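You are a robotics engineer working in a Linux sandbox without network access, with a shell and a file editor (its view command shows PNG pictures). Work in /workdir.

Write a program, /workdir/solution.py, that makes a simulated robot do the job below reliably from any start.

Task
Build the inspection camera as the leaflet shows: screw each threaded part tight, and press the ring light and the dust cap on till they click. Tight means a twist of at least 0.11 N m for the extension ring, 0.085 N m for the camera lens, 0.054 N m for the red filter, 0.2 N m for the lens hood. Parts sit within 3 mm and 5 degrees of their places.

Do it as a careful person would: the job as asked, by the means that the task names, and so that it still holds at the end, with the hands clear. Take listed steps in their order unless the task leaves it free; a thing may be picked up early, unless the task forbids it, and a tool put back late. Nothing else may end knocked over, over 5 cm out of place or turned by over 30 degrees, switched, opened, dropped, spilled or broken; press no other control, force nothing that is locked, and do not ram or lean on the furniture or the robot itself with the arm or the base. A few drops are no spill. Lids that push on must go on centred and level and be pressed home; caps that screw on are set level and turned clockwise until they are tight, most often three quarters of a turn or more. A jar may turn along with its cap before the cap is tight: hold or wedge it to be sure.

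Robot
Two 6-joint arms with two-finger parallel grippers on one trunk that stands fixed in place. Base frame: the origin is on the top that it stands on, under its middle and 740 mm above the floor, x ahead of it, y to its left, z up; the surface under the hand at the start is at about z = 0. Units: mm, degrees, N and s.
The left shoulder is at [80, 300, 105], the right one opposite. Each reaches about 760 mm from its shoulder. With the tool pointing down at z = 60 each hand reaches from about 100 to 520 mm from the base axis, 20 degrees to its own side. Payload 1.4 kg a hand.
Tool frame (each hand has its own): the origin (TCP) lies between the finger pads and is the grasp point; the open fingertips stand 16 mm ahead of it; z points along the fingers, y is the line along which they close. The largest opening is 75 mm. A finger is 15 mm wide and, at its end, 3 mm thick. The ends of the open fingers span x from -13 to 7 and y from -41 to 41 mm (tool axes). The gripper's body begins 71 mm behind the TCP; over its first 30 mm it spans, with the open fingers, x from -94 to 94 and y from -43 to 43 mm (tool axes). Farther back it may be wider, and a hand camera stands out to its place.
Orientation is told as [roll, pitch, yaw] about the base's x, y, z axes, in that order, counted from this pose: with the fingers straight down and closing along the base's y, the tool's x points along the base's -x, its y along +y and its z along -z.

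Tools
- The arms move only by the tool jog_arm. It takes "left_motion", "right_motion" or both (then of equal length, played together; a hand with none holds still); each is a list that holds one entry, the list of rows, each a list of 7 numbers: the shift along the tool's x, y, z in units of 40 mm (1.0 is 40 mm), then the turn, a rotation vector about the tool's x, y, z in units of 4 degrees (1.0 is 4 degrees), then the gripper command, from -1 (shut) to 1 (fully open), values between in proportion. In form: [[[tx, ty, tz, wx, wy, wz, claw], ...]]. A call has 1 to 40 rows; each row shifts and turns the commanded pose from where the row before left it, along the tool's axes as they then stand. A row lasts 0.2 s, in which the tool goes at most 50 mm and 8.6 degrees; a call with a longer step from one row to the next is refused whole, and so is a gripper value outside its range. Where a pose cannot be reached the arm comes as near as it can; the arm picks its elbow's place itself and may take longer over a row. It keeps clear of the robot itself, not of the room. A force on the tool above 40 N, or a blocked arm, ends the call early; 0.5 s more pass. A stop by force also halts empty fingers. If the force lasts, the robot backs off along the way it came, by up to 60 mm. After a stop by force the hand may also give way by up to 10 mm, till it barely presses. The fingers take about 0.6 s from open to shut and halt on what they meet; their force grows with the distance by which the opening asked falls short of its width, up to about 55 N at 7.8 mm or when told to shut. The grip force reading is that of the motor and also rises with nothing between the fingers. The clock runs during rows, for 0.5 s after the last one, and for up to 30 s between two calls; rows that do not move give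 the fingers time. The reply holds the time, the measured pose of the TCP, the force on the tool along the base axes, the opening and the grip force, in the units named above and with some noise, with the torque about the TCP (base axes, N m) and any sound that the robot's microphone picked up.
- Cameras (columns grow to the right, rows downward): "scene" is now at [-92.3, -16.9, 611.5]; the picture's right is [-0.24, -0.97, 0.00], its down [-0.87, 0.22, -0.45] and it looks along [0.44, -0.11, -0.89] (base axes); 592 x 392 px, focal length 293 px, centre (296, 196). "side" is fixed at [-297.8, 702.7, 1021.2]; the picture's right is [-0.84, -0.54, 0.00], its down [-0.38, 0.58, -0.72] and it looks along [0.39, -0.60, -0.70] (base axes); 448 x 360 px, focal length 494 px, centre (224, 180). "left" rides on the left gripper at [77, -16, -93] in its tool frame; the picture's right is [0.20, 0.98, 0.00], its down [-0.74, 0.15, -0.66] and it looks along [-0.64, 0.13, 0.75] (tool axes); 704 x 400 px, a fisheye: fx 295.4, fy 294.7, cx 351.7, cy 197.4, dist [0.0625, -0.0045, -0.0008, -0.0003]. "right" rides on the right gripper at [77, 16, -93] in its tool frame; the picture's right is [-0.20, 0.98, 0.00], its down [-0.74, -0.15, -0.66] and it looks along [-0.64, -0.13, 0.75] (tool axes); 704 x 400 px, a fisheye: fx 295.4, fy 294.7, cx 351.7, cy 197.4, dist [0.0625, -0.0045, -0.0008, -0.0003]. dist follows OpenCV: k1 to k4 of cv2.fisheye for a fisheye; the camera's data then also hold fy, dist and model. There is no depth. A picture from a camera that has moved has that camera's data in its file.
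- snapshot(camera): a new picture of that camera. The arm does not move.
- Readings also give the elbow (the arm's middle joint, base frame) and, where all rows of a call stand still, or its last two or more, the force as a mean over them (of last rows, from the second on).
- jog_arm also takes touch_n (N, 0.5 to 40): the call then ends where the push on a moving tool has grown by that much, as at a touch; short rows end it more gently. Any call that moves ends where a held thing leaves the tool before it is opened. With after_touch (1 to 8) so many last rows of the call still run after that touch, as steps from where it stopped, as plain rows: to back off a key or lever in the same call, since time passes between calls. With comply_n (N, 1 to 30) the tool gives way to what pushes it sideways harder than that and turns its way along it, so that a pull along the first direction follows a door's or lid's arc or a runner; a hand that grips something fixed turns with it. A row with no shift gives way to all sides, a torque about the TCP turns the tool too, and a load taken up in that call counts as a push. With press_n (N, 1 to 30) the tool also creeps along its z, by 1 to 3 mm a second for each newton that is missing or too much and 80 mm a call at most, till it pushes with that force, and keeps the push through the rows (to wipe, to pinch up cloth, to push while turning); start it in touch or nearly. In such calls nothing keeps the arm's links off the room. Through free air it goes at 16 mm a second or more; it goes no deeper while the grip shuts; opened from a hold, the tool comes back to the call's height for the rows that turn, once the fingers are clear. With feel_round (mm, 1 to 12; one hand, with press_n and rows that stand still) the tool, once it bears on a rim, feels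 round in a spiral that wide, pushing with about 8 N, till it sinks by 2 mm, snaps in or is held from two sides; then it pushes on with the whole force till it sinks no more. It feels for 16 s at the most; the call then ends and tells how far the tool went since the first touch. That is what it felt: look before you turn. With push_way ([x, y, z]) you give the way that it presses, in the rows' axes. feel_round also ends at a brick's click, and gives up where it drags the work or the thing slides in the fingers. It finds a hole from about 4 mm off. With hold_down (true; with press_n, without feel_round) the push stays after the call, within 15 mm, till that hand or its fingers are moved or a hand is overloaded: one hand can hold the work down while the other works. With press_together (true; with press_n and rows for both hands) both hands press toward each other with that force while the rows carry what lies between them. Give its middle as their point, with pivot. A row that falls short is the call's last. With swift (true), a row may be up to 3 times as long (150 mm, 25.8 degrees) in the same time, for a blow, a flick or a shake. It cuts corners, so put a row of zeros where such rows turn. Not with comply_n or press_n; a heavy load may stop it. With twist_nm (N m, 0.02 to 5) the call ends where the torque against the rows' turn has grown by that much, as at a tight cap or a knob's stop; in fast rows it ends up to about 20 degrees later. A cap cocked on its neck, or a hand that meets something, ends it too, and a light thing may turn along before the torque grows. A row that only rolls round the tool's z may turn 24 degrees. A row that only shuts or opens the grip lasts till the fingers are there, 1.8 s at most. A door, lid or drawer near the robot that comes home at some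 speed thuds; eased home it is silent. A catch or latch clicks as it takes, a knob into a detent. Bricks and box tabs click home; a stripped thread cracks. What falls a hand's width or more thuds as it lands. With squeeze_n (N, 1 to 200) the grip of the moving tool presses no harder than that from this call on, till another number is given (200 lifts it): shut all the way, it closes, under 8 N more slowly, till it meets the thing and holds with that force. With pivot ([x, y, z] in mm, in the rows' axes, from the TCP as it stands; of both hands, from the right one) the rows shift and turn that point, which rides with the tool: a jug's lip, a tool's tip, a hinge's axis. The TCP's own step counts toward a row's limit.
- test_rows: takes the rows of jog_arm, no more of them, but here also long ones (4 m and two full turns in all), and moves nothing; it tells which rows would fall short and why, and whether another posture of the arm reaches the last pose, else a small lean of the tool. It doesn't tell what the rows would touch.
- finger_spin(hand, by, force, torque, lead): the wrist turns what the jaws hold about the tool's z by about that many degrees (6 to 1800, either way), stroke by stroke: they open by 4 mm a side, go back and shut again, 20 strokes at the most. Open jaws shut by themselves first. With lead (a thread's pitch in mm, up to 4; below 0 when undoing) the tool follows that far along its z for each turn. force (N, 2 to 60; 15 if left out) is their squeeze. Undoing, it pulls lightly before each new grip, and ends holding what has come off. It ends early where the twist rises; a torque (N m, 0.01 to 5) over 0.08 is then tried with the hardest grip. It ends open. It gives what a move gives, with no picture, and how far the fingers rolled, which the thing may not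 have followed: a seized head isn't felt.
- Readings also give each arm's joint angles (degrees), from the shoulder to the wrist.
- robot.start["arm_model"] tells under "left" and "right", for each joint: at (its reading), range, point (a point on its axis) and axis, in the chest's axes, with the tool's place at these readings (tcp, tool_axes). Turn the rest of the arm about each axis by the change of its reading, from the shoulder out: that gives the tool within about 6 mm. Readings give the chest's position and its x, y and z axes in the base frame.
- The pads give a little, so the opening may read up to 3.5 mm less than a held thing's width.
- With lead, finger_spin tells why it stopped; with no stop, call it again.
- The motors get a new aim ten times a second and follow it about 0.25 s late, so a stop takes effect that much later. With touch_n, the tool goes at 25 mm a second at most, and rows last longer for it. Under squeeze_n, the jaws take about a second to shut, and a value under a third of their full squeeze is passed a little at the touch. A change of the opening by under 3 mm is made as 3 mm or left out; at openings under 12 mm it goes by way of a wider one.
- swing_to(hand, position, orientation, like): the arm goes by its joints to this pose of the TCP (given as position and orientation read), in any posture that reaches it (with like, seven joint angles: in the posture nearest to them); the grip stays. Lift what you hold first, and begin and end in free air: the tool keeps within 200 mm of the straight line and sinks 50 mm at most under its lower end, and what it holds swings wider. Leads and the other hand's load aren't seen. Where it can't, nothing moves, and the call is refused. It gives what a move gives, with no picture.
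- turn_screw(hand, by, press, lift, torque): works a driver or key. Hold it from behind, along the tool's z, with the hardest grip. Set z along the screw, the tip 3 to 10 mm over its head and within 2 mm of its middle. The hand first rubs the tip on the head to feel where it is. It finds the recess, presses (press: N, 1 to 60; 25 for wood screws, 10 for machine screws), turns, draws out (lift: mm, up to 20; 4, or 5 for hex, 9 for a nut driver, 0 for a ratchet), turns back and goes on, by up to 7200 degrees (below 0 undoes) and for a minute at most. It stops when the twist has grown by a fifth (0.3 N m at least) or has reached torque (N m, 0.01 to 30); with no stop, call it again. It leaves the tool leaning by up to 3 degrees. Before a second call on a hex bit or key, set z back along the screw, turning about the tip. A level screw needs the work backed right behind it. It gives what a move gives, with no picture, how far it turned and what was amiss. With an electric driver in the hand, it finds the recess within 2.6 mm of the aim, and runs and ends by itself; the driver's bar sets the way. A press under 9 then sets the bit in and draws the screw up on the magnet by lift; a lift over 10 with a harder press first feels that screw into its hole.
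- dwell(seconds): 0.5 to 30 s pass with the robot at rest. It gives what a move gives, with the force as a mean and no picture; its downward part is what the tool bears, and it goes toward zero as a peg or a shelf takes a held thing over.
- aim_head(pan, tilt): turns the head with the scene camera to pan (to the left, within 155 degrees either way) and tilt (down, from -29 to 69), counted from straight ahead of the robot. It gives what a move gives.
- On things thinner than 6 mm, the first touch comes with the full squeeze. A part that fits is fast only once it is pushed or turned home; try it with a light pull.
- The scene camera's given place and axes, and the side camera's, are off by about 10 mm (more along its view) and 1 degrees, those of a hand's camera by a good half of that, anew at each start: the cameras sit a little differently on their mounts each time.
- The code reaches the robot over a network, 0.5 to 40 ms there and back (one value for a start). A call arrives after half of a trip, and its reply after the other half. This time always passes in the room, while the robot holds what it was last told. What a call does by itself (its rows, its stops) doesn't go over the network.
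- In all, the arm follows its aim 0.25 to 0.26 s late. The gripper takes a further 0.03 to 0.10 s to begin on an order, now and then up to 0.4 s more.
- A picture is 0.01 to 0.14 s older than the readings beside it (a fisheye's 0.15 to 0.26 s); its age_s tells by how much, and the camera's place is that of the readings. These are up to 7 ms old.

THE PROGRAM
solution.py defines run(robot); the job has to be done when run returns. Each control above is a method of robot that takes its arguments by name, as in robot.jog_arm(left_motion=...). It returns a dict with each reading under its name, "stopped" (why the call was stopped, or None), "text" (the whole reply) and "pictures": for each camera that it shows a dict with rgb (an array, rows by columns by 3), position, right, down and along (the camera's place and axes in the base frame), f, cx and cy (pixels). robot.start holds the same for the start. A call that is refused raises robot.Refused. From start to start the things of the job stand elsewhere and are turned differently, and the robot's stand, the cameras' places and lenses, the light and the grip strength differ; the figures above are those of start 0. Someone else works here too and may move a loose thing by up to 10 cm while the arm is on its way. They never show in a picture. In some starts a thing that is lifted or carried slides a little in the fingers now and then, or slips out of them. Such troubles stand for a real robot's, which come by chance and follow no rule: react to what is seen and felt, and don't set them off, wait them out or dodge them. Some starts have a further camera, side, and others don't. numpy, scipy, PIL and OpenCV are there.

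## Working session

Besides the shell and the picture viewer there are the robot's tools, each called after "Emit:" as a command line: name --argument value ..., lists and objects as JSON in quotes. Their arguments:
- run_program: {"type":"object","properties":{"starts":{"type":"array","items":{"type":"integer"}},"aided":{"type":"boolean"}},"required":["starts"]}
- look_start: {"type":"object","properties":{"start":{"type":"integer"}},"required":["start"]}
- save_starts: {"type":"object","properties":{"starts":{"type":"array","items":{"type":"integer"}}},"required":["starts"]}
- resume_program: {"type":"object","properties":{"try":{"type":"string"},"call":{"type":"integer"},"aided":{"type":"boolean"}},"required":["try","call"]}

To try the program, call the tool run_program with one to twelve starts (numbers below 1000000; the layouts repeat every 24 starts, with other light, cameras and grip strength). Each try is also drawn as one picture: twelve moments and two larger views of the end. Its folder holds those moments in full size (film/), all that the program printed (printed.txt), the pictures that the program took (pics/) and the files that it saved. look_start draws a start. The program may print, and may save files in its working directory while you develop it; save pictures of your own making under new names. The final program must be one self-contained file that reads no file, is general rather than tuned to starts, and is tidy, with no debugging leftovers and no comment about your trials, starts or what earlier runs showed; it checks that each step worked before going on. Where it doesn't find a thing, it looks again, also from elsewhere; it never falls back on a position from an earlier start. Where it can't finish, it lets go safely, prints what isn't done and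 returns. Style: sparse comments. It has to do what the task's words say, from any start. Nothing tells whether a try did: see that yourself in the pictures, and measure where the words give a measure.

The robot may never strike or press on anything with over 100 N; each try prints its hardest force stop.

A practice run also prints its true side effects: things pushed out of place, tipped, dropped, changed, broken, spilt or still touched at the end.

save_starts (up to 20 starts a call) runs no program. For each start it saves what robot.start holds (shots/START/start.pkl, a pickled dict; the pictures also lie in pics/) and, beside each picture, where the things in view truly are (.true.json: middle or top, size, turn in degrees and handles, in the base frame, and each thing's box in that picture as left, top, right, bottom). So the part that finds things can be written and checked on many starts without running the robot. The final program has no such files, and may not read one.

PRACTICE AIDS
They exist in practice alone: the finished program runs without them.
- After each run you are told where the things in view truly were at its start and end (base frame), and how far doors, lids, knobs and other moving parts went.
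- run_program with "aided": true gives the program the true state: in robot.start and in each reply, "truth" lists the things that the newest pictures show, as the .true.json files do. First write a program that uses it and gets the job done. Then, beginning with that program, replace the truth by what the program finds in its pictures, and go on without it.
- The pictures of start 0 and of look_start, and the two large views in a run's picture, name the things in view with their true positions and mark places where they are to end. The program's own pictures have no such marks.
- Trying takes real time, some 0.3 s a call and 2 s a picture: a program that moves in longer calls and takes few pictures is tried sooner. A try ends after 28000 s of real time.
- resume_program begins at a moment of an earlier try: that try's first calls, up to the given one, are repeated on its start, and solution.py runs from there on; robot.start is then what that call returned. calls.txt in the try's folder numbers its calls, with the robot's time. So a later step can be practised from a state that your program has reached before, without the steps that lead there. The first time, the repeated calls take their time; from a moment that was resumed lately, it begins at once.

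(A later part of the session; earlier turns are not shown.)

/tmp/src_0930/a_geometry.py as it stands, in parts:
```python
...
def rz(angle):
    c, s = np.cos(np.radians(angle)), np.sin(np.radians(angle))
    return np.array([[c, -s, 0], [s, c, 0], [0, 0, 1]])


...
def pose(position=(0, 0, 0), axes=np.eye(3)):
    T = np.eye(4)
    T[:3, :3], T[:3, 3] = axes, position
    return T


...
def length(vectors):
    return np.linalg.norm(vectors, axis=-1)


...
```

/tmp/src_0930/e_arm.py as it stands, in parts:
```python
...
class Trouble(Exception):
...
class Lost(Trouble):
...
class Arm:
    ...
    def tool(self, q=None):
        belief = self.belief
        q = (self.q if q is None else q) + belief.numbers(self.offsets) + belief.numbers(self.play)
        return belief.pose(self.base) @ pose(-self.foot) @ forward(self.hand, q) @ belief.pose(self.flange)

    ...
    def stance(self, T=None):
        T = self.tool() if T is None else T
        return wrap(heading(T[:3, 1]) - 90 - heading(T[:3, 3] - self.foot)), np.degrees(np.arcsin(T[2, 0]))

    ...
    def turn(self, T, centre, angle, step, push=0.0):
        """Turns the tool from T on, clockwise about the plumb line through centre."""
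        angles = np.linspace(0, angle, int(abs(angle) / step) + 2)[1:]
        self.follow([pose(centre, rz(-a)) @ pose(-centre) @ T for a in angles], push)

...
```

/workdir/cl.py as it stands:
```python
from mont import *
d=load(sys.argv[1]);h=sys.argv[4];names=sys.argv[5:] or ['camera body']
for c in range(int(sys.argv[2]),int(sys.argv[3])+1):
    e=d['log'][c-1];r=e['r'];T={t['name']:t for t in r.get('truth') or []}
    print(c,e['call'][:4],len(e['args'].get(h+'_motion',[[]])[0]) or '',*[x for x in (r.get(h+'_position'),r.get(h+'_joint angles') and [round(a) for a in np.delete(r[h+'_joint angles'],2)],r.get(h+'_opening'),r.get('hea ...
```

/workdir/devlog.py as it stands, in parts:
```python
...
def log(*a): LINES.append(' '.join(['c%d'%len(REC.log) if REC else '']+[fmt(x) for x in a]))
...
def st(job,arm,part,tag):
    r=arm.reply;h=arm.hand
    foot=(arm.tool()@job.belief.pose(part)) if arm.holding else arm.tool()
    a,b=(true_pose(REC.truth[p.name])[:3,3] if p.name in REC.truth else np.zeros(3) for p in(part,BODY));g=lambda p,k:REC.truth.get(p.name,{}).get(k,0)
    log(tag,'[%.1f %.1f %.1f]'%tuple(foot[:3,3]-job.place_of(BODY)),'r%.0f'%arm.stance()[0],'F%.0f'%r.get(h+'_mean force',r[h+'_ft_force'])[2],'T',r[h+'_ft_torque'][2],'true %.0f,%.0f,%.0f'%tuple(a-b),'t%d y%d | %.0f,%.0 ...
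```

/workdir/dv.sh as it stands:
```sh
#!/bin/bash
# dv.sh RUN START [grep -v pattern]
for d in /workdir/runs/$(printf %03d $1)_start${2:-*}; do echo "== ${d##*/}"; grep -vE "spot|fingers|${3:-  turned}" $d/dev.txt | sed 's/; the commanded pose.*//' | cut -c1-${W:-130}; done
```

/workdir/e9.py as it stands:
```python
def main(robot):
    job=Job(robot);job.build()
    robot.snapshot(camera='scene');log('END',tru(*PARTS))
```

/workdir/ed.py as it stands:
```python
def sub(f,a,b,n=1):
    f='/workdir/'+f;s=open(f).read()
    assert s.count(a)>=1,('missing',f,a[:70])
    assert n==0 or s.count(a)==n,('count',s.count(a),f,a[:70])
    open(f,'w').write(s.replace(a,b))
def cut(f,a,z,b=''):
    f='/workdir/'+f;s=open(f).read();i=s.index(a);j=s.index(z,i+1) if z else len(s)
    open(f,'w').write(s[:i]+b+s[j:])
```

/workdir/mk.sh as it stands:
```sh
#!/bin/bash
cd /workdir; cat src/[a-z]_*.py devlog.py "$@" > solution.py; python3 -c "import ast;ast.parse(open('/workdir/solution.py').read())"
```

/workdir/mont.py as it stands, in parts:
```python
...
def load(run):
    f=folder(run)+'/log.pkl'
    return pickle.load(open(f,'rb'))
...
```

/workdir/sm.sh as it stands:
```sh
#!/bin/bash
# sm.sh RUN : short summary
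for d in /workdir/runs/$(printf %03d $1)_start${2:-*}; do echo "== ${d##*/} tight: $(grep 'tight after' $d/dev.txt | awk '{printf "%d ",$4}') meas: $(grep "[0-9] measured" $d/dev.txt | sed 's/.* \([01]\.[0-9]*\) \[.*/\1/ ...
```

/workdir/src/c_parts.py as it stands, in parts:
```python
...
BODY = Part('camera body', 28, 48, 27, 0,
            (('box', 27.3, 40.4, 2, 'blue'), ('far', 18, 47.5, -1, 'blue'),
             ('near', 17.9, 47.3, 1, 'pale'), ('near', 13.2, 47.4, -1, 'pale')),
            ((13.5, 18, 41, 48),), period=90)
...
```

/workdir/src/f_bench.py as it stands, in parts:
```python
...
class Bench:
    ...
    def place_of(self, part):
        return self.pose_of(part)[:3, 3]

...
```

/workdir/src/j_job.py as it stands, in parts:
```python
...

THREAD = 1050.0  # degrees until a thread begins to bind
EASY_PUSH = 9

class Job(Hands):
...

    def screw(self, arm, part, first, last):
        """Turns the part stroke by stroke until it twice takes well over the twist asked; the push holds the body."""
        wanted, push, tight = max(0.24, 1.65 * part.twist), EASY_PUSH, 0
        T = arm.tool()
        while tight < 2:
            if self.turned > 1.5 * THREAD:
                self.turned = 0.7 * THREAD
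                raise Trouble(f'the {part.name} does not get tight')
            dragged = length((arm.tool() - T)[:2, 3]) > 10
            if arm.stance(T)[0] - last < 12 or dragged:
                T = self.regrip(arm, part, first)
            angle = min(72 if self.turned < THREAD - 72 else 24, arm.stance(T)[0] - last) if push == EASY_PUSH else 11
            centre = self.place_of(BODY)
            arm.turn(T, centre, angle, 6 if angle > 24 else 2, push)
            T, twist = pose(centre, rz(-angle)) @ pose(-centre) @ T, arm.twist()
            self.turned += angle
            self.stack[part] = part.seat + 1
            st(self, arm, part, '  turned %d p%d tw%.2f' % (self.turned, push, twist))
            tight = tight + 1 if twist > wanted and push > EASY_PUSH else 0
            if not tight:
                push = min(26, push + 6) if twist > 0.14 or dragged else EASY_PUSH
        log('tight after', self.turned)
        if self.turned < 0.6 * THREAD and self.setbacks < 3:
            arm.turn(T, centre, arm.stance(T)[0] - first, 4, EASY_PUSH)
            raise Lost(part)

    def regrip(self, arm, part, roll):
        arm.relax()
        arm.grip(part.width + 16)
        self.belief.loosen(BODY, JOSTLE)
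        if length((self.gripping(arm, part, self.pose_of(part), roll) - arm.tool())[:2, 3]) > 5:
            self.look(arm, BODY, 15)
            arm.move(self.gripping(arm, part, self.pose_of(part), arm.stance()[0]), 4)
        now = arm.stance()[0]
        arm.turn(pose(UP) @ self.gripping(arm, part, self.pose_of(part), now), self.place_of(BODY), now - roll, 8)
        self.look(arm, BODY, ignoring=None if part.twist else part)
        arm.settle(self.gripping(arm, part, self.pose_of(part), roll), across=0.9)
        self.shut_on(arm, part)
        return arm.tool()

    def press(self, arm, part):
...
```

Emit:
run_program --starts '[16,19,26,27,29,32]' --aided true

```text
start 16: the program ran to its end; ended at 1104 s after 575 calls; force stops 0; side effects: none; picture: runs/025_start16/film.png
truly, at the start (base frame, mm): camera body middle [251.0, 66.0, 24.0], turned -126.0 degrees; diffuser ring middle [291.0, -253.0, 6.0], turned 94.0 degrees; extension ring middle [154.0, 198.0, 8.0], turned 148.0 degrees; camera lens middle [299.0, -105.0, 19.0], turned 66.0 degrees; red filter middle [349.0, -9.0, 6.0], turned 45.0 degrees; ring light middle [158.0, -182.0, 29.0], turned -166.0 degrees; lens hood middle [60.0, -84.0, 11.0], turned 172.0 degrees; dust cap middle [269.0, 262.0, 10.0], turned 58.0 degrees; leaflet middle [531.0, -122.0, 133.0], turned -92.0 degrees
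truly, at the end (base frame, mm): camera body middle [201.0, 1.0, 24.0], turned -135.0 degrees; diffuser ring middle [197.0, 4.0, 100.0], turned 75.0 degrees; extension ring middle [198.0, 4.0, 52.0], turned 86.0 degrees; camera lens middle [198.0, 4.0, 75.0], turned 13.0 degrees; red filter middle [198.0, 4.0, 97.0], turned 28.0 degrees; ring light middle [198.0, 4.0, 71.0], turned -33.0 degrees; lens hood middle [198.0, 4.0, 104.0], turned -50.0 degrees; dust cap middle [198.0, 4.0, 120.0], turned -86.0 degrees; leaflet middle [531.0, -122.0, 133.0], turned -92.0 degrees
The camera is built.

start 19: the program ran to its end; ended at 1333 s after 709 calls; force stops 0; side effects: none; picture: runs/025_start19/film.png
truly, at the start (base frame, mm): camera body middle [281.0, 163.0, 24.0], turned 79.0 degrees; diffuser ring middle [321.0, -91.0, 6.0], turned -105.0 degrees; extension ring middle [116.0, -184.0, 8.0], turned 144.0 degrees; camera lens middle [186.0, 187.0, 19.0], turned -63.0 degrees; red filter middle [372.0, -22.0, 6.0], turned 5.0 degrees; ring light middle [153.0, 10.0, 29.0], turned 162.0 degrees; lens hood middle [286.0, 2.0, 11.0], turned 63.0 degrees; dust cap middle [377.0, 116.0, 10.0], turned 137.0 degrees; leaflet middle [587.0, -84.0, 133.0], turned -90.0 degrees
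truly, at the end (base frame, mm): camera body middle [287.0, 166.0, 24.0], turned 142.0 degrees; diffuser ring middle [290.0, 169.0, 100.0], turned 176.0 degrees; extension ring middle [290.0, 169.0, 52.0], turned 65.0 degrees; camera lens middle [290.0, 169.0, 75.0], turned 32.0 degrees; red filter middle [290.0, 169.0, 97.0], turned -108.0 degrees; ring light middle [290.0, 169.0, 71.0], turned -168.0 degrees; lens hood middle [290.0, 169.0, 104.0], turned 31.0 degrees; dust cap middle [290.0, 169.0, 120.0], turned 64.0 degrees
The camera is built.

start 26: the program ran to its end; ended at 996 s after 506 calls; force stops 0; side effects: none; picture: runs/025_start26/film.png
truly, at the start (base frame, mm): camera body middle [389.0, -68.0, 24.0], turned -180.0 degrees; diffuser ring middle [209.0, -95.0, 6.0], turned 96.0 degrees; extension ring middle [249.0, -170.0, 8.0], turned -155.0 degrees; camera lens middle [167.0, 43.0, 19.0], turned 43.0 degrees; red filter middle [319.0, -12.0, 6.0], turned -99.0 degrees; ring light middle [126.0, -141.0, 29.0], turned -82.0 degrees; lens hood middle [298.0, -253.0, 11.0], turned -105.0 degrees; dust cap middle [321.0, 98.0, 10.0], turned 137.0 degrees; leaflet middle [571.0, -121.0, 133.0], turned -86.0 degrees
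truly, at the end (base frame, mm): camera body middle [343.0, -107.0, 24.0], turned 39.0 degrees; diffuser ring middle [346.0, -111.0, 100.0], turned 12.0 degrees; extension ring middle [346.0, -111.0, 52.0], turned 67.0 degrees; camera lens middle [346.0, -111.0, 75.0], turned -93.0 degrees; red filter middle [346.0, -111.0, 97.0], turned -168.0 degrees; ring light middle [346.0, -111.0, 71.0], turned -112.0 degrees; lens hood middle [346.0, -111.0, 104.0], turned -111.0 degrees; dust cap middle [346.0, -111.0, 120.0], turned 42.0 degrees
The camera is built.

start 27: the program ran to its end; ended at 1311 s after 700 calls; force stops 0; side effects: none; picture: runs/025_start27/film.png
truly, at the start (base frame, mm): camera body middle [147.0, -59.0, 24.0], turned -84.0 degrees; diffuser ring middle [337.0, -222.0, 6.0], turned -43.0 degrees; extension ring middle [353.0, 204.0, 8.0], turned -16.0 degrees; camera lens middle [223.0, 209.0, 19.0], turned 4.0 degrees; red filter middle [159.0, 214.0, 6.0], turned -178.0 degrees; ring light middle [333.0, -85.0, 29.0], turned -64.0 degrees; lens hood middle [223.0, 94.0, 11.0], turned -133.0 degrees; dust cap middle [225.0, 1.0, 10.0], turned 90.0 degrees; leaflet middle [526.0, 46.0, 133.0], turned -90.0 degrees
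truly, at the end (base frame, mm): camera body middle [160.0, 14.0, 24.0], turned 137.0 degrees; diffuser ring middle [162.0, 17.0, 100.0], turned -74.0 degrees; extension ring middle [163.0, 17.0, 52.0], turned 73.0 degrees; camera lens middle [163.0, 17.0, 75.0], turned -143.0 degrees; red filter middle [163.0, 17.0, 97.0], turned 77.0 degrees; ring light middle [163.0, 17.0, 71.0], turned -132.0 degrees; lens hood middle [163.0, 17.0, 104.0], turned -137.0 degrees; dust cap middle [163.0, 17.0, 120.0], turned 65.0 degrees
The camera is built.

start 29: the program ran to its end; ended at 1305 s after 691 calls; force stops 0; side effects: none; picture: runs/025_start29/film.png
truly, at the start (base frame, mm): camera body middle [120.0, -11.0, 24.0], turned -96.0 degrees; diffuser ring middle [154.0, -184.0, 6.0], turned -24.0 degrees; extension ring middle [301.0, 85.0, 8.0], turned 147.0 degrees; camera lens middle [142.0, -99.0, 19.0], turned 24.0 degrees; red filter middle [309.0, 184.0, 6.0], turned -28.0 degrees; ring light middle [245.0, -6.0, 29.0], turned 8.0 degrees; lens hood middle [127.0, 109.0, 11.0], turned 65.0 degrees; dust cap middle [184.0, 292.0, 10.0], turned -78.0 degrees; leaflet middle [497.0, -80.0, 133.0], turned -98.0 degrees
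truly, at the end (base frame, mm): camera body middle [177.0, -30.0, 24.0], turned -145.0 degrees; diffuser ring middle [174.0, -27.0, 100.0], turned 86.0 degrees; extension ring middle [174.0, -27.0, 52.0], turned -111.0 degrees; camera lens middle [174.0, -27.0, 75.0], turned 20.0 degrees; red filter middle [174.0, -27.0, 97.0], turned -148.0 degrees; ring light middle [174.0, -27.0, 71.0], turned 48.0 degrees; lens hood middle [174.0, -27.0, 104.0], turned 65.0 degrees; dust cap middle [174.0, -27.0, 120.0], turned -35.0 degrees; leaflet middle [497.0, -80.0, 133.0], turned -98.0 degrees
The camera is built.

start 32: the program ran to its end; ended at 382 s after 245 calls; force stops 0; side effects: none; picture: runs/025_start32/film.png
truly, at the start (base frame, mm): camera body middle [333.0, -73.0, 24.0], turned 66.0 degrees; diffuser ring middle [281.0, -292.0, 6.0], turned -15.0 degrees; extension ring middle [235.0, -48.0, 8.0], turned -2.0 degrees; camera lens middle [307.0, -168.0, 19.0], turned -68.0 degrees; red filter middle [301.0, 177.0, 6.0], turned 109.0 degrees; ring light middle [172.0, -354.0, 29.0], turned 109.0 degrees; lens hood middle [235.0, -203.0, 11.0], turned -95.0 degrees; dust cap middle [225.0, -119.0, 10.0], turned -157.0 degrees; leaflet middle [553.0, -233.0, 133.0], turned -80.0 degrees
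truly, at the end (base frame, mm): camera body middle [153.0, 33.0, 24.0], turned 83.0 degrees; diffuser ring middle [281.0, -292.0, 6.0], turned -15.0 degrees; extension ring middle [156.0, -34.0, 8.0], turned 43.0 degrees; camera lens middle [307.0, -168.0, 19.0], turned -68.0 degrees; red filter middle [301.0, 177.0, 6.0], turned 109.0 degrees; ring light middle [172.0, -354.0, 29.0], turned 109.0 degrees; lens hood middle [235.0, -203.0, 11.0], turned -95.0 degrees; dust cap middle [225.0, -119.0, 10.0], turned -157.0 degrees; leaflet middle [553.0, -233.0, 133.0], turned -80.0 degrees
Not mounted: extension ring, camera lens, red filter, ring light, diffuser ring, lens hood, dust cap
```

```bash
cd /workdir; ./sm.sh 25; W=150 ./dv.sh 25 32 'XXX' | head -70
```

```text
== 025_start16 tight: 1094 1106 1083 1135  meas: 0.87 0.93 1.00 0.98 1.00 0.99 1.00  unsettled 2 carried cambo dusca 
== 025_start19 tight: 1082 1107 601 1438 1134  meas: 0.91 0.98 1.00 1.00 0.92 1.00 0.91 1.00  unsettled 11 carried extri redfi 
c153   ! jog_arm stopped in row 5 (left hand): the held thing left the tool
c154 TROUBLE the camera lens is not where it was lens 190,188,0 y-60 t0 | body 285,166,0 y60 t0
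c273 TROUBLE the red filter is not where it was filter 455,-76,0 y-1 t0 | body 286,171,0 y14 t0
c365 TROUBLE the red filter is not where it was filter 285,170,92 y56 t0 | body 285,170,0 y-114 t0
== 025_start26 tight: 1107 1107 1107 1136  meas: 0.83 0.94 0.99 0.96 0.95 0.97 1.00  unsettled 1 carried 
c28 TROUBLE the camera body is not where it was ring 249,-170,0 y-155 t0 | body 347,-100,0 y178 t0
c323 resync [0.43 1.24 -2.53 1.31 1.03 -1.16]
== 025_start27 tight: 1106 1094 1106 1147  meas: 0.87 0.84 0.97 0.96 0.81 1.00 1.00 1.00  unsettled 7 carried cambo dusca 
c499   ! jog_arm stopped in row 9 (right hand): the held thing left the tool
c500 TROUBLE the diffuser ring is not where it was ring 279,-120,0 y-21 t0 | body 159,19,0 y169 t0
== 025_start29 tight: 1085 1106 1107 1158  meas: 0.92 0.89 1.00 0.98 1.00 0.91 1.00  unsettled 7 carried cambo dusca 
c612 tested 16 7 row 18, 19, 20, 21, 22, 23 (row 18: the arm would meet the robot's body; short by 23.0 mm 
c613 tested 16 7 row 16, 17, 18, 19, 20, 21, 22, 23 (row 16: the arm would meet the robot's body; short by 
c614 tested 27 7 row 29, 30, 32, 33 (row 29: the arm would meet the robot's body; short by 21.0 mm and 0.0 
c615 tested 29 7 row 31, 32, 35 (row 31: the arm would meet the robot's body; short by 20.0 mm and 0.0 degr
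c616 tested 24 7 row 23, 24, 26, 27, 29, 30 (row 23: the arm would meet the robot's body; short by 3.0 mm a
c617 tested 25 7 row 28, 31 (row 28: the arm would meet the robot's body; short by 23.0 mm and 0.0 degrees;
c618 tested 16 7 row 18, 19, 20, 21, 22, 23 (row 18: the arm would meet the robot's body; short by 23.0 mm 
c619 tested 16 7 row 16, 17, 18, 19, 20, 21, 22, 23 (row 16: the arm would meet the robot's body; short by 
c620 tested 27 7 row 29, 30, 32, 33 (row 29: the arm would meet the robot's body; short by 21.0 mm and 0.0 
c621 tested 29 7 row 31, 32, 35 (row 31: the arm would meet the robot's body; short by 20.0 mm and 0.0 degr
c622 tested 24 7 row 23, 24, 26, 27, 29, 30 (row 23: the arm would meet the robot's body; short by 3.0 mm a
c623 tested 25 7 row 28, 31 (row 28: the arm would meet the robot's body; short by 23.0 mm and 0.0 degrees;
c624 tested 24 7 row 24, 26, 27, 29, 30 (row 24: the arm would meet the robot's body; short by 6.0 mm and 1
c625 tested 24 7 row 24, 26, 27, 29, 30 (row 24: the arm would meet the robot's body; short by 5.0 mm and 1
== 025_start32 tight:  meas:  unsettled 0 carried 
c54   ! jog_arm stopped in row 11 (right hand): the held thing left the tool
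c55 TROUBLE the camera body is not where it was ring 240,-56,0 y-5 t0 | body 157,25,0 y76 t180
c77 TROUBLE the camera body is not where it was ring 148,-26,68 y37 t0 | body 157,25,0 y76 t180
c107 TROUBLE the camera body is not where it was ring 159,-33,68 y39 t0 | body 157,25,0 y76 t180
c136 TROUBLE the camera body is not where it was ring 159,-32,65 y42 t1 | body 157,25,0 y76 t180
c167 TROUBLE the camera body is not where it was ring 161,-31,69 y42 t0 | body 157,25,0 y76 t180
c198 TROUBLE the camera body is not where it was ring 160,-32,64 y42 t1 | body 157,25,0 y76 t180
c229 TROUBLE the camera body is not where it was ring 159,-32,68 y42 t1 | body 157,25,0 y76 t180
== 025_start32
c51 picked camera body right 116.82 0.00 55.80
c54   ! jog_arm stopped in row 11 (right hand): the held thing left the tool
c55 TROUBLE the camera body is not where it was ring 240,-56,0 y-5 t0 | body 157,25,0 y76 t180
c72 picked extension ring right 84.00 0.00 30.00
c75 tested 10 0 
c77 TROUBLE the camera body is not where it was ring 148,-26,68 y37 t0 | body 157,25,0 y76 t180
c79 tested 16 0 
c84 tested 20 0 
c102 picked extension ring right 108.00 0.00 29.80
c105 tested 23 0 
c107 TROUBLE the camera body is not where it was ring 159,-33,68 y39 t0 | body 157,25,0 y76 t180
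c109 tested 16 0 
c114 tested 20 0 
c131 picked extension ring right 108.00 0.00 29.70
c134 tested 23 0 
c136 TROUBLE the camera body is not where it was ring 159,-32,65 y42 t1 | body 157,25,0 y76 t180
c138 tested 16 0 
c143 tested 20 7 
c144 tested 20 0 
c154 tested 2 7 
c155 tested 3 0 
c162 picked extension ring right 108.00 0.00 29.70
c165 tested 23 0 
c167 TROUBLE the camera body is not where it was ring 161,-31,69 y42 t0 | body 157,25,0 y76 t180
c169 tested 16 0 
c174 tested 20 7 
c175 tested 20 0 
c185 tested 2 7 
c186 tested 3 0 
c193 picked extension ring right 108.00 0.00 29.60
c196 tested 23 0 
c198 TROUBLE the camera body is not where it was ring 160,-32,64 y42 t1 | body 157,25,0 y76 t180
c200 tested 16 0 
c205 tested 20 7 
c206 tested 20 0 
c216 tested 2 7 
c217 tested 2 0 
c224 picked extension ring right 108.00 0.00 29.60
c227 tested 23 0 
c229 TROUBLE the camera body is not where it was ring 159,-32,68 y42 t1 | body 157,25,0 y76 t180
c231 tested 5 7 
c232 tested 6 0 
c242 tested 16 0 
c245 END body 157,32,0 y83 t180 | ring 156,-34,0 y43 t0 | lens 307,-168,0 y-68 t0 | filter 301,177,0 y109 t0 | light 172,-354,0 y109 t0 | ring 281,-29
```

```bash
cd /workdir && export OMP_NUM_THREADS=1; python3 cl.py 25.32 50 56 right 'camera body' | cut -c1-200; python3 - <<'E'
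from mont import *
d=load('25.32');print(d['log'][53]['r']['text'][:900]);print(np.array(d['log'][53]['args']['right_motion'][0]).round(2)[:14])
E
python3 fm.py "25.32:[53,59,74,77,104,107]" 3 1.2
```

```text
50 jog_ 5 [343.8, -81.2, 41.1] [45, 19, 101, 62, 91, -112] 74.7 ([333.0, -73.0, 24.0], 0)
51 jog_ 2 [343.8, -81.4, 41.3] [45, 19, 101, 62, 91, -112] 55.8 ([333.0, -72.0, 24.0], 0)
52 jog_ 6 [343.9, -82.5, 63.4] [44, 19, 97, 67, 91, -112] 55.8 ([333.0, -73.0, 46.0], 1)
53 snap  body 0.94 ring 1.00 cap 1.00 hood 0.84 lens 0.80
54 jog_ 17 [223.8, -7.7, 100.1] [69, 13, 96, 71, 91, -96] 0.0 ([154.0, 29.0, 26.0], 175)
55 swin  [224.1, -8.1, 99.9] [69, 13, 96, 72, 92, -96] 0.0 ([153.0, 26.0, 24.0], 180)
56 jog_ 2 [224.2, -8.1, 99.9] [69, 13, 96, 71, 92, -96] 0.0 ([153.0, 26.0, 24.0], 180)
time: 99.7
left_position: [240.1, 430.4, 138.7]
left_orientation: [-0.2, -2.4, 40.3]
left_ft_force: [-0.8, -0.5, 0.3]
left_ft_torque: [0.03, 0.01, -0.02]
left_opening: 75.0
left_gripper_force: 0.0
left_joint angles: [-36.7, -3.5, 0.0, 104.5, 76.5, 90.0, 3.6]
left_elbow: [63.2, 302.1, 369.0]
right_position: [223.8, -7.7, 100.1]
right_orientation: [0.6, 1.4, 165.4]
right_ft_force: [0.7, 3.0, 0.6]
right_ft_torque: [-0.02, 0.03, -0.01]
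right_opening: 0.0
right_gripper_force: 44.6
right_joint angles: [68.9, 12.6, 0.0, 96.5, 71.4, 91.4, -96.4]
right_elbow: [88.1, -227.8, 363.0]
right joints allow a turn about the tool's z of: [220.0, -20.0]
chest position: [-0.0, 0.1, 105.2]
chest axes: [[1.0, 0.0, 0.0], [0.0, 1.0, 0.0], [0.0, 0.0, 1.0]]
head pan, tilt: [-35.0, 58.0]
stopped in row 11 (right hand): the held thing left the tool; the commanded pose is now the measured one
[[-0.08  0.2  -0.26 -0.45 -0.48 -0.09 -1.  ]
 [ 0.06 -0.16 -0.42  0.41  0.44  0.12 -1.  ]
 [-0.42 -0.1   0.21  0.02  0.05  0.15 -1.  ]
 [-0.57 -0.12 -0.03  0.01  0.08 -0.38 -1.  ]
 [-0.52 -0.09 -0.02  0.02  0.02 -0.44 -1.  ]
 [-0.4  -0.06 -0.01  0.03 -0.03 -0.25 -1.  ]
 [-0.38 -0.05 -0.02  0.02  0.01 -0.25 -1.  ]
 [-0.38 -0.03 -0.02  0.02  0.01 -0.25 -1.  ]
 [-0.38 -0.02 -0.02  0.02  0.01 -0.25 -1.  ]
 [-0.37 -0.01 -0.02  0.02  0.01 -0.25 -1.  ]
 [-0.38 -0.   -0.02  0.02  0.01 -0.24 -1.  ]
 [-0.27 -0.09  0.05  0.2   0.02 -0.38 -1.  ]
 [-0.03 -0.1   0.61 -0.32 -0.17 -0.09 -1.  ]
 [-0.05  0.19  0.32 -0.46 -0.03  0.03 -1.  ]]
5
```

View /workdir/v/a.png

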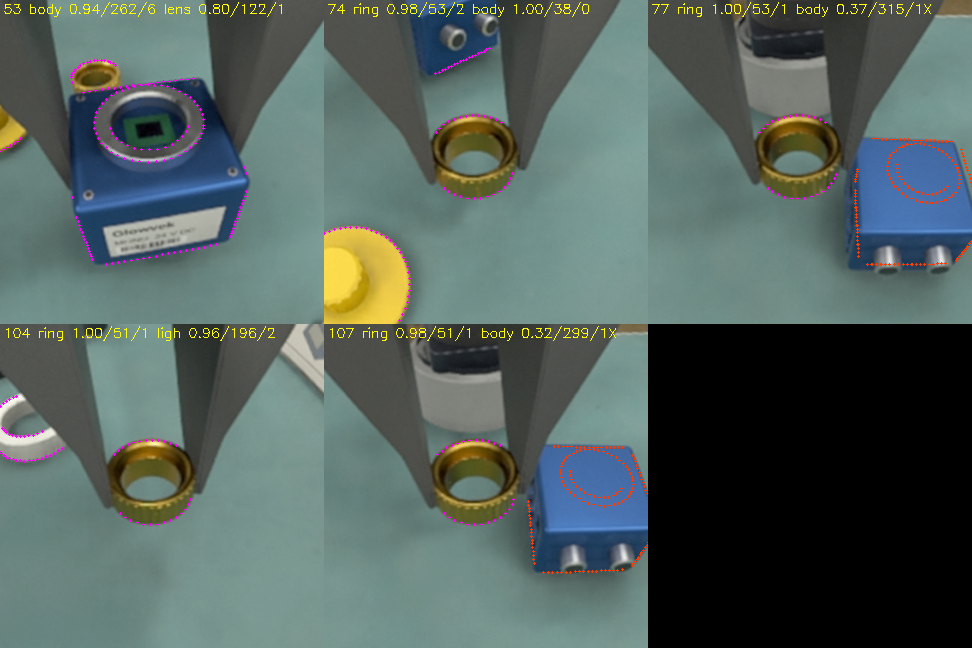

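```bash
cd /workdir && W=150 ./dv.sh 25 19 'XXX' | awk -F'[c ]' '$2>=300 && $2<=440'
```

```text
c301 carried red filter right [364.00 38.00 0.00]
c313 picked red filter left 108.00 0.00 30.40
c326 over [0.1 0.1 99.6] r108 F-0 T 0.02 true 2,-1,99 t1 y110 | 286,171 y14
c327 down [-0.7 0.4 92.6] r108 F3 T 0.00 true -0,0,93 t0 y110 | 287,171 y14
c328 stirred [-0.5 0.6 92.4] r91 F3 T 0.03 true -0,0,93 t0 y93 | 287,171 y14
c330 deep [0.1 0.3 92.0] r36 F9 T 0.05 true -0,0,93 t0 y38 | 287,171 y14
c332   turned 126 p9 tw0.02 [-2.0 -1.1 114.1] r-36 F9 T 0.02 true -0,0,92 t0 y-34 | 287,171 y14
c333   turned 197 p9 tw0.01 [-2.0 -0.2 113.9] r-108 F8 T 0.01 true -0,-1,92 t0 y-106 | 287,172 y14
c342   turned 269 p9 tw0.03 [-1.0 0.4 112.7] r36 F7 T 0.03 true -0,-1,92 t0 y-177 | 287,172 y14
c343   turned 341 p9 tw0.08 [-1.6 0.1 112.4] r-36 F9 T 0.08 true -0,-1,92 t0 y112 | 287,172 y14
c344   turned 413 p9 tw0.07 [-1.2 0.4 112.2] r-108 F8 T 0.07 true -0,-1,92 t0 y40 | 287,172 y14
c356 unsettled [-0.01 0.41 -2.18]
c358   turned 485 p9 tw0.20 [2.4 1.0 111.0] r37 F8 T 0.20 true -0,0,92 t0 y25 | 290,172 y-40
c359   turned 496 p15 tw0.25 [2.3 0.5 110.7] r26 F15 T 0.25 true -0,0,92 t0 y15 | 290,172 y-41
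c360   turned 507 p15 tw0.11 [2.3 0.2 110.9] r14 F13 T 0.11 true -0,0,92 t0 y3 | 290,172 y-41
c361   turned 579 p9 tw0.21 [-1.1 0.2 111.2] r-57 F9 T 0.21 true 0,-0,92 t0 y-3 | 287,171 y-106
c362   turned 590 p15 tw0.30 [-1.5 0.4 110.9] r-67 F15 T 0.30 true 0,-0,92 t0 y-10 | 287,171 y-109
c363   turned 601 p15 tw0.34 [-1.5 0.0 111.1] r-78 F15 T 0.34 true -0,-0,92 t0 y-12 | 287,171 y-118
c363 tight after 601.36
c365 TROUBLE the red filter is not where it was filter 285,170,92 y56 t0 | body 285,170,0 y-114 t0
c370 measured red filter 1.00 [0.99 -0.77 0.33 0.11 -0.48 0.00]
c384 unsettled [-1.09 0.38 -1.85]
c386   turned 673 p9 tw0.04 [0.3 0.2 111.4] r36 F7 T 0.04 true 0,0,92 t0 y100 | 285,170 y-114
c387   turned 745 p9 tw0.05 [-1.1 -1.0 111.6] r-36 F10 T 0.05 true 0,0,92 t0 y28 | 285,170 y-114
c388   turned 817 p9 tw0.16 [-6.2 -0.4 111.6] r-106 F10 T 0.16 true 0,0,92 t0 y-26 | 281,170 y-130
c398   turned 828 p15 tw0.05 [-0.3 0.7 113.1] r96 F14 T 0.05 true 0,0,92 t0 y-37 | 281,170 y-130
c399   turned 900 p9 tw0.01 [-0.4 0.3 113.4] r25 F8 T 0.01 true 0,0,92 t0 y-109 | 281,170 y-130
c400   turned 972 p9 tw0.01 [-1.5 -0.8 113.3] r-47 F9 T 0.01 true 0,0,92 t0 y179 | 281,170 y-130
c401   turned 1032 p9 tw0.02 [-2.1 -0.5 113.1] r-108 F8 T 0.02 true 0,0,92 t0 y119 | 281,170 y-130
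c411   turned 1056 p9 tw0.05 [0.3 0.2 112.3] r84 F8 T 0.05 true 0,0,92 t0 y95 | 281,170 y-130
c412   turned 1080 p9 tw0.03 [-0.0 0.2 112.3] r60 F9 T 0.03 true 0,0,92 t0 y71 | 281,170 y-130
c413   turned 1104 p9 tw0.04 [-0.1 -0.1 112.0] r36 F9 T 0.04 true 0,0,92 t0 y47 | 281,170 y-130
c414   turned 1128 p9 tw0.03 [-0.3 -0.5 112.1] r12 F8 T 0.03 true 0,0,92 t0 y23 | 281,170 y-130
c415   turned 1152 p9 tw-0.03 [-0.7 -0.7 112.1] r-12 F10 T -0.03 true 0,0,92 t0 y-1 | 281,170 y-130
c416   turned 1176 p9 tw0.04 [-1.4 -1.4 112.1] r-36 F9 T 0.04 true 0,0,92 t0 y-24 | 281,170 y-131
c417   turned 1200 p9 tw-0.02 [-1.3 -0.7 112.1] r-59 F9 T -0.02 true 0,0,91 t0 y-47 | 281,170 y-131
c418   turned 1224 p9 tw0.02 [-1.3 -0.3 112.1] r-84 F10 T 0.02 true 0,0,91 t0 y-72 | 281,170 y-131
c419   turned 1248 p9 tw0.05 [-1.1 0.7 112.2] r-108 F9 T 0.05 true 0,1,91 t1 y-96 | 281,170 y-131
c428   turned 1272 p9 tw0.02 [0.6 0.7 112.1] r83 F8 T 0.02 true -1,0,91 t0 y-121 | 282,170 y-131
c429   turned 1296 p9 tw0.06 [0.7 0.9 112.0] r60 F7 T 0.06 true -1,0,91 t0 y-145 | 282,170 y-131
c430   turned 1320 p9 tw0.04 [0.9 -0.2 112.2] r36 F8 T 0.04 true -1,0,91 t0 y-170 | 282,170 y-131
c431   turned 1344 p9 tw0.07 [0.5 -1.4 112.2] r12 F8 T 0.07 true -1,0,91 t0 y167 | 282,170 y-131
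c432   turned 1368 p9 tw0.06 [0.4 -1.1 112.3] r-12 F8 T 0.06 true -1,0,91 t0 y143 | 282,170 y-131
c433   turned 1392 p9 tw0.09 [-0.2 -1.4 112.1] r-36 F8 T 0.09 true -1,0,91 t0 y119 | 282,170 y-131
c434   turned 1416 p9 tw0.22 [-0.1 0.9 112.2] r-59 F8 T 0.22 true -0,-1,91 t0 y110 | 282,174 y-145
c435   turned 1427 p15 tw0.33 [-1.1 -1.0 111.8] r-69 F14 T 0.33 true -0,-0,91 t0 y109 | 282,171 y-155
c436   turned 1438 p15 tw0.28 [-2.3 -0.3 111.7] r-80 F14 T 0.28 true 0,1,91 t0 y109 | 281,171 y-166
c436 tight after 1438.52
c436 done [-2.3 -0.3 111.7] r-80 F14 T 0.28 true 0,1,91 t0 y109 | 281,171 y-166
c440 measured red filter 1.00 [0.15 0.50 0.62 -0.91 -0.11 0.00]
c440 MOUNTED filter 281,172,91 y-57 t0 | body 281,171,0 y-166 t0
```

```bash
cd /workdir && python3 - <<'E'
from ed import *
cut('src/j_job.py','    def screw(','    def regrip(','''    def screw(self, arm, part, first, last):
        """Screws the part on. A thread that stops early may only be binding, so it is tried with fresh grips."""
        T, stops = arm.tool(), 0
        while True:
            before = self.turned
            T = self.turn_till_tight(arm, part, T, first, last)
            stops = 1 if self.turned > before + 30 else stops + 1
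            log('tight after', self.turned)
            if self.turned > THREAD or stops == 3:
                break
            T = self.regrip(arm, part, max(last + 60, first - 45 * stops))
        if self.turned < 0.6 * THREAD and self.setbacks < 3:
            arm.turn(T, self.place_of(BODY), arm.stance(T)[0] - first, 4, EASY_PUSH)
            raise Lost(part)

    def turn_till_tight(self, arm, part, T, first, last):
        """Turns stroke by stroke until the part twice takes well over the twist asked; the push holds the body."""
        wanted, push, tight = max(0.24, 1.65 * part.twist), EASY_PUSH, 0
        for _ in range(70):
            dragged = length((arm.tool() - T)[:2, 3]) > 10
            if arm.stance(T)[0] - last < 12 or dragged:
                T = self.regrip(arm, part, first)
            angle = min(72 if self.turned < THREAD - 42 else 24, arm.stance(T)[0] - last) if push == EASY_PUSH else 11
            centre = self.place_of(BODY)
            arm.turn(T, centre, angle, 6 if angle > 24 else 2, push)
            T, twist = pose(centre, rz(-angle)) @ pose(-centre) @ T, arm.twist()
            self.turned += angle * (twist < FREE_TWIST)
            self.stack[part] = part.seat + 1
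            st(self, arm, part, '  turned %d p%d tw%.2f' % (self.turned, push, twist))
            tight = tight + 1 if twist > wanted and push > EASY_PUSH else 0
            if tight == 2:
                return T
            if not tight:
                push = min(26, push + 6) if twist >= FREE_TWIST or dragged else EASY_PUSH
            if self.turned > 1.5 * THREAD:
                break
        self.turned = 0.7 * THREAD
        raise Trouble(f'the {part.name} does not get tight')

''')
sub('src/j_job.py','''THREAD = 1050.0  # degrees until a thread begins to bind
''','''THREAD = 1020.0  # degrees that a thread runs freely, at the least
FREE_TWIST = 0.145
''')
E
./mk.sh e9.py; grep -h "turned" runs/02[015]_*/dev.txt | awk '{n=$3; p=$4; tw=substr($5,3)+0; if(n<1000 && p=="p9"){t++; if(tw>0.145)h++; if (tw>0.1)m++}} END{print t,m,h}'
```

```text
1047 12 3
```

Emit:
run_program --starts '[33,34,35,36,37,38,39,40]' --aided true

```text
start 33: the program ran to its end; ended at 1026 s after 523 calls; force stops 0; side effects: none; picture: runs/026_start33/film.png
truly, at the start (base frame, mm): camera body middle [293.0, -320.0, 24.0], turned -16.0 degrees; diffuser ring middle [401.0, -29.0, 6.0], turned 101.0 degrees; extension ring middle [230.0, -215.0, 8.0], turned 57.0 degrees; camera lens middle [357.0, -142.0, 19.0], turned -110.0 degrees; red filter middle [256.0, -122.0, 6.0], turned 106.0 degrees; ring light middle [87.0, -90.0, 29.0], turned 136.0 degrees; lens hood middle [233.0, -47.0, 11.0], turned 106.0 degrees; dust cap middle [214.0, 65.0, 10.0], turned -76.0 degrees; leaflet middle [573.0, -101.0, 133.0], turned -88.0 degrees
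truly, at the end (base frame, mm): camera body middle [283.0, -324.0, 24.0], turned -156.0 degrees; diffuser ring middle [280.0, -320.0, 100.0], turned -22.0 degrees; extension ring middle [281.0, -320.0, 52.0], turned -117.0 degrees; camera lens middle [281.0, -320.0, 75.0], turned 117.0 degrees; red filter middle [281.0, -320.0, 97.0], turned 24.0 degrees; ring light middle [281.0, -320.0, 71.0], turned 170.0 degrees; lens hood middle [281.0, -320.0, 104.0], turned 16.0 degrees; dust cap middle [281.0, -320.0, 120.0], turned 139.0 degrees
The camera is built.

start 34: the program ran to its end; ended at 1329 s after 727 calls; force stops 0; side effects: none; picture: runs/026_start34/film.png
truly, at the start (base frame, mm): camera body middle [197.0, -54.0, 24.0], turned 41.0 degrees; diffuser ring middle [138.0, -243.0, 6.0], turned -1.0 degrees; extension ring middle [104.0, -28.0, 8.0], turned -78.0 degrees; camera lens middle [408.0, -2.0, 19.0], turned 18.0 degrees; red filter middle [240.0, 44.0, 6.0], turned -41.0 degrees; ring light middle [430.0, -123.0, 29.0], turned -140.0 degrees; lens hood middle [160.0, 87.0, 11.0], turned -158.0 degrees; dust cap middle [240.0, 183.0, 10.0], turned -107.0 degrees; leaflet middle [552.0, 168.0, 133.0], turned -89.0 degrees
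truly, at the end (base frame, mm): camera body middle [201.0, -51.0, 24.0], turned -78.0 degrees; diffuser ring middle [197.0, -52.0, 100.0], turned -13.0 degrees; extension ring middle [197.0, -52.0, 52.0], turned -75.0 degrees; camera lens middle [197.0, -52.0, 75.0], turned -74.0 degrees; red filter middle [197.0, -52.0, 97.0], turned -90.0 degrees; ring light middle [197.0, -52.0, 71.0], turned -170.0 degrees; lens hood middle [197.0, -52.0, 104.0], turned 125.0 degrees; dust cap middle [197.0, -52.0, 120.0], turned 149.0 degrees; leaflet middle [552.0, 168.0, 133.0], turned -89.0 degrees
The camera is built.

start 35: the program ran to its end; ended at 1761 s after 1072 calls; force stops 0; side effects: none; picture: runs/026_start35/film.png
truly, at the start (base frame, mm): camera body middle [227.0, -155.0, 24.0], turned 9.0 degrees; diffuser ring middle [151.0, -432.0, 6.0], turned 141.0 degrees; extension ring middle [344.0, 173.0, 8.0], turned 132.0 degrees; camera lens middle [154.0, 129.0, 19.0], turned 13.0 degrees; red filter middle [232.0, 13.0, 6.0], turned 108.0 degrees; ring light middle [358.0, -352.0, 29.0], turned -99.0 degrees; lens hood middle [268.0, -247.0, 11.0], turned 3.0 degrees; dust cap middle [350.0, -266.0, 10.0], turned 9.0 degrees; leaflet middle [580.0, -44.0, 133.0], turned -88.0 degrees
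truly, at the end (base frame, mm): camera body middle [240.0, -147.0, 24.0], turned -128.0 degrees; diffuser ring middle [334.0, -72.0, 6.0], turned -90.0 degrees; extension ring middle [236.0, -144.0, 52.0], turned -36.0 degrees; camera lens middle [236.0, -144.0, 75.0], turned -132.0 degrees; red filter middle [236.0, -144.0, 97.0], turned 20.0 degrees; ring light middle [236.0, -144.0, 71.0], turned -80.0 degrees; lens hood middle [268.0, -247.0, 11.0], turned 3.0 degrees; dust cap middle [350.0, -266.0, 10.0], turned 9.0 degrees
Not mounted: diffuser ring, lens hood, dust cap

start 36: the program ran to its end; ended at 1225 s after 660 calls; force stops 0; side effects: none; picture: runs/026_start36/film.png
truly, at the start (base frame, mm): camera body middle [255.0, 134.0, 24.0], turned -47.0 degrees; diffuser ring middle [300.0, -299.0, 6.0], turned -57.0 degrees; extension ring middle [229.0, 39.0, 8.0], turned -79.0 degrees; camera lens middle [315.0, 263.0, 19.0], turned -61.0 degrees; red filter middle [8.0, 149.0, 6.0], turned 48.0 degrees; ring light middle [92.0, -111.0, 29.0], turned -140.0 degrees; lens hood middle [351.0, -117.0, 11.0], turned 142.0 degrees; dust cap middle [194.0, -86.0, 10.0], turned -65.0 degrees; leaflet middle [564.0, -96.0, 133.0], turned -96.0 degrees
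truly, at the end (base frame, mm): camera body middle [279.0, 128.0, 24.0], turned 170.0 degrees; diffuser ring middle [279.0, 132.0, 100.0], turned -51.0 degrees; extension ring middle [279.0, 133.0, 52.0], turned -170.0 degrees; camera lens middle [279.0, 133.0, 75.0], turned 163.0 degrees; red filter middle [279.0, 133.0, 97.0], turned 105.0 degrees; ring light middle [279.0, 133.0, 71.0], turned -149.0 degrees; lens hood middle [279.0, 133.0, 104.0], turned 159.0 degrees; dust cap middle [279.0, 133.0, 120.0], turned -104.0 degrees
The camera is built.

start 37: the program ran to its end; ended at 1081 s after 544 calls; force stops 0; side effects: none; picture: runs/026_start37/film.png
truly, at the start (base frame, mm): camera body middle [312.0, -97.0, 24.0], turned 94.0 degrees; diffuser ring middle [240.0, -293.0, 6.0], turned 172.0 degrees; extension ring middle [303.0, 69.0, 8.0], turned 18.0 degrees; camera lens middle [169.0, -43.0, 19.0], turned 122.0 degrees; red filter middle [343.0, 165.0, 6.0], turned 20.0 degrees; ring light middle [306.0, -185.0, 29.0], turned 129.0 degrees; lens hood middle [113.0, -161.0, 11.0], turned -88.0 degrees; dust cap middle [219.0, 104.0, 10.0], turned 6.0 degrees; leaflet middle [533.0, -14.0, 133.0], turned -94.0 degrees
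truly, at the end (base frame, mm): camera body middle [231.0, -7.0, 24.0], turned 45.0 degrees; diffuser ring middle [235.0, -10.0, 100.0], turned 143.0 degrees; camera lens middle [234.0, -10.0, 75.0], turned 23.0 degrees; red filter middle [234.0, -10.0, 97.0], turned -122.0 degrees; ring light middle [235.0, -10.0, 71.0], turned 97.0 degrees; lens hood middle [235.0, -10.0, 104.0], turned 28.0 degrees; dust cap middle [235.0, -10.0, 120.0], turned -63.0 degrees
The camera is built.

start 38: the program ran to its end; ended at 1185 s after 633 calls; force stops 0; side effects: none; picture: runs/026_start38/film.png
truly, at the start (base frame, mm): camera body middle [206.0, -177.0, 24.0], turned 173.0 degrees; diffuser ring middle [246.0, -297.0, 6.0], turned -103.0 degrees; extension ring middle [281.0, -24.0, 8.0], turned 68.0 degrees; camera lens middle [256.0, -89.0, 19.0], turned -145.0 degrees; red filter middle [126.0, 143.0, 6.0], turned -66.0 degrees; ring light middle [115.0, -150.0, 29.0], turned -151.0 degrees; lens hood middle [353.0, -95.0, 11.0], turned -169.0 degrees; dust cap middle [219.0, 53.0, 10.0], turned -161.0 degrees; leaflet middle [546.0, -91.0, 133.0], turned -81.0 degrees
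truly, at the end (base frame, mm): camera body middle [200.0, -145.0, 24.0], turned 4.0 degrees; diffuser ring middle [200.0, -149.0, 100.0], turned -172.0 degrees; extension ring middle [200.0, -149.0, 52.0], turned -74.0 degrees; camera lens middle [200.0, -149.0, 75.0], turned 84.0 degrees; red filter middle [200.0, -149.0, 97.0], turned 173.0 degrees; ring light middle [200.0, -149.0, 71.0], turned 140.0 degrees; lens hood middle [200.0, -149.0, 104.0], turned 123.0 degrees; dust cap middle [200.0, -149.0, 120.0], turned 111.0 degrees
The camera is built.

start 39: the program ran to its end; ended at 1105 s after 567 calls; force stops 0; side effects: none; picture: runs/026_start39/film.png
truly, at the start (base frame, mm): camera body middle [278.0, 6.0, 24.0], turned 174.0 degrees; diffuser ring middle [268.0, -90.0, 6.0], turned 20.0 degrees; extension ring middle [383.0, 103.0, 8.0], turned 139.0 degrees; camera lens middle [312.0, 89.0, 19.0], turned 163.0 degrees; red filter middle [238.0, 112.0, 6.0], turned 123.0 degrees; ring light middle [411.0, -43.0, 29.0], turned -139.0 degrees; lens hood middle [115.0, 62.0, 11.0], turned -96.0 degrees; dust cap middle [190.0, 217.0, 10.0], turned -61.0 degrees; leaflet middle [576.0, 58.0, 133.0], turned -88.0 degrees
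truly, at the end (base frame, mm): camera body middle [231.0, 6.0, 24.0], turned 113.0 degrees; diffuser ring middle [235.0, 9.0, 100.0], turned 72.0 degrees; extension ring middle [235.0, 8.0, 52.0], turned 12.0 degrees; camera lens middle [235.0, 8.0, 75.0], turned 60.0 degrees; red filter middle [235.0, 8.0, 97.0], turned 75.0 degrees; ring light middle [235.0, 8.0, 71.0], turned -143.0 degrees; lens hood middle [235.0, 8.0, 104.0], turned 5.0 degrees; dust cap middle [235.0, 8.0, 120.0], turned -159.0 degrees
The camera is built.

start 40: the program ran to its end; ended at 1158 s after 610 calls; force stops 0; side effects: none; picture: runs/026_start40/film.png
truly, at the start (base frame, mm): camera body middle [251.0, 66.0, 24.0], turned -126.0 degrees; diffuser ring middle [291.0, -253.0, 6.0], turned 94.0 degrees; extension ring middle [154.0, 198.0, 8.0], turned 148.0 degrees; camera lens middle [299.0, -105.0, 19.0], turned 66.0 degrees; red filter middle [349.0, -9.0, 6.0], turned 45.0 degrees; ring light middle [158.0, -182.0, 29.0], turned -166.0 degrees; lens hood middle [60.0, -84.0, 11.0], turned 172.0 degrees; dust cap middle [269.0, 262.0, 10.0], turned 58.0 degrees; leaflet middle [531.0, -122.0, 133.0], turned -92.0 degrees
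truly, at the end (base frame, mm): camera body middle [181.0, 14.0, 24.0], turned -57.0 degrees; diffuser ring middle [177.0, 12.0, 100.0], turned -110.0 degrees; extension ring middle [177.0, 12.0, 52.0], turned -132.0 degrees; camera lens middle [177.0, 12.0, 75.0], turned -165.0 degrees; red filter middle [177.0, 12.0, 97.0], turned -175.0 degrees; ring light middle [177.0, 12.0, 71.0], turned 150.0 degrees; lens hood middle [177.0, 12.0, 104.0], turned 133.0 degrees; dust cap middle [177.0, 12.0, 120.0], turned -11.0 degrees; leaflet middle [531.0, -122.0, 133.0], turned -92.0 degrees
The camera is built.
```

```bash
cd /workdir; sed -i 's/|tested \[0-9\]+ \[0-9\]+ \[a-z\]|Error/|Error/; s/ unsettled \$(grep -c unsettled \$d\/dev.txt)/ unsettled $(grep -c unsettled $d\/dev.txt) short $(grep -cE "tested [0-9]+ [0-9]+ [a-z]" $d\/dev.txt)/' sm.sh; ./sm.sh 26
```

```text
== 026_start33 tight: 1061 1037 1060 1080  meas: 0.92 0.99 0.99 0.95 0.94 0.98 1.00  unsettled 4 short 0 carried 
c342 resync [-1.41 -0.63 0.60 0.82 -0.78 -1.99]
== 026_start34 tight: 1037 1085 1038 1104  meas: 0.83 0.95 1.00 0.98 1.00 1.00 1.00  unsettled 8 short 10 carried difri dusca 
c367 again [-4.40 -2.73 102.84]
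c378 again [-4.64 -4.01 102.92]
c387 again [-5.46 -3.90 103.55]
c387 TROUBLE the ring light does not go in light 195,-59,103 y-121 t1 | body 200,-55,0 y-51 t0
c530 again [-1.57 -2.36 102.71]
== 026_start35 tight: 1037 1061 1084  meas: 0.86 0.95 1.00 0.98  unsettled 31 short 0 carried extri 
c498 again [-1.19 0.13 101.25]
c515 again [-1.57 0.04 100.46]
c536 again [-0.93 -0.37 100.27]
c536 TROUBLE the diffuser ring does not go in ring 236,-141,99 y-105 t1 | body 236,-141,0 y-125 t0
c583 again [0.14 1.20 101.93]
c601 again [-1.16 0.75 100.41]
c617 again [-0.48 -1.16 100.16]
c617 TROUBLE the diffuser ring does not go in ring 236,-143,100 y-106 t1 | body 236,-141,0 y-125 t0
c670 again [-1.53 0.23 100.95]
c681 again [0.07 0.27 101.79]
c697 again [-1.41 0.53 102.20]
c697 TROUBLE the diffuser ring does not go in ring 236,-141,102 y-106 t0 | body 236,-141,0 y-125 t0
c751 again [-2.23 0.69 101.00]
c772 again [-0.69 1.31 101.47]
c784 again [-2.40 -1.41 100.15]
c784 TROUBLE the diffuser ring does not go in ring 235,-143,100 y-106 t1 | body 236,-143,0 y-127 t0
c834 again [-0.25 0.96 101.62]
c855 again [-0.33 -0.06 101.69]
c868 again [-0.82 -1.05 101.88]
c868 TROUBLE the diffuser ring does not go in ring 237,-144,102 y-106 t0 | body 236,-144,0 y-128 t0
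c920 again [-1.08 0.06 101.49]
c941 again [-0.20 1.02 101.07]
c961 again [-1.32 0.47 99.95]
c961 TROUBLE the diffuser ring does not go in ring 236,-143,100 y-106 t1 | body 236,-144,0 y-128 t0
c1015 again [-0.20 1.41 101.62]
c1036 again [-0.44 0.87 100.42]
c1056 again [-0.32 0.71 100.55]
c1056 TROUBLE the diffuser ring does not go in ring 236,-143,100 y-106 t2 | body 236,-144,0 y-128 t0
== 026_start36 tight: 1061 1037 1061 1078  meas: 0.83 0.99 1.00 0.93 0.98 1.00 1.00  unsettled 3 short 0 carried difri lenho 
c388 GONE hood 360,-206,0 y144 t0
c388 TROUBLE something has been moved ring 293,-42,0 y-6 t0 | body 273,127,0 y-171 t0
c423 again [-1.72 2.29 102.83]
c434 again [-2.31 2.02 102.49]
c442 again [-1.65 2.52 102.52]
c442 TROUBLE the diffuser ring does not go in ring 270,127,103 y-7 t1 | body 273,127,0 y-171 t0
c539 again [2.90 -0.71 104.97]
== 026_start37 tight: 1037 1037 1060 1103  meas: 0.93 0.80 0.99 0.92 0.93 1.00 1.00  unsettled 0 short 0 carried cambo 
c228 TROUBLE the red filter is not where it was filter 369,244,0 y2 t0 | body 237,-4,0 y119 t0
== 026_start38 tight: 1061 1037 1037 1128  meas: 0.81 0.95 0.98 0.97 0.96 1.00 1.00  unsettled 11 short 0 carried 
c245 TROUBLE the red filter is not where it was filter 196,159,0 y-61 t0 | body 204,-161,0 y99 t0
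c250 resync [-1.49 -1.16 0.64 1.23 0.68 -2.01]
c610 again [-14.60 0.16 116.38]
== 026_start39 tight: 1037 1037 1060 1079  meas: 0.90 1.00 1.00 0.99 1.00 1.00 1.00  unsettled 2 short 0 carried cambo 
== 026_start40 tight: 1037 1037 1061 1079  meas: 0.85 0.92 1.00 1.00 1.00 1.00 1.00  unsettled 4 short 1 carried cambo cambo cambo dusca 
c366   ! jog_arm stopped in row 6 (right hand): the held thing left the tool
c367 TROUBLE the diffuser ring is not where it was ring 294,-252,0 y86 t0 | body 207,14,0 y141 t0
```

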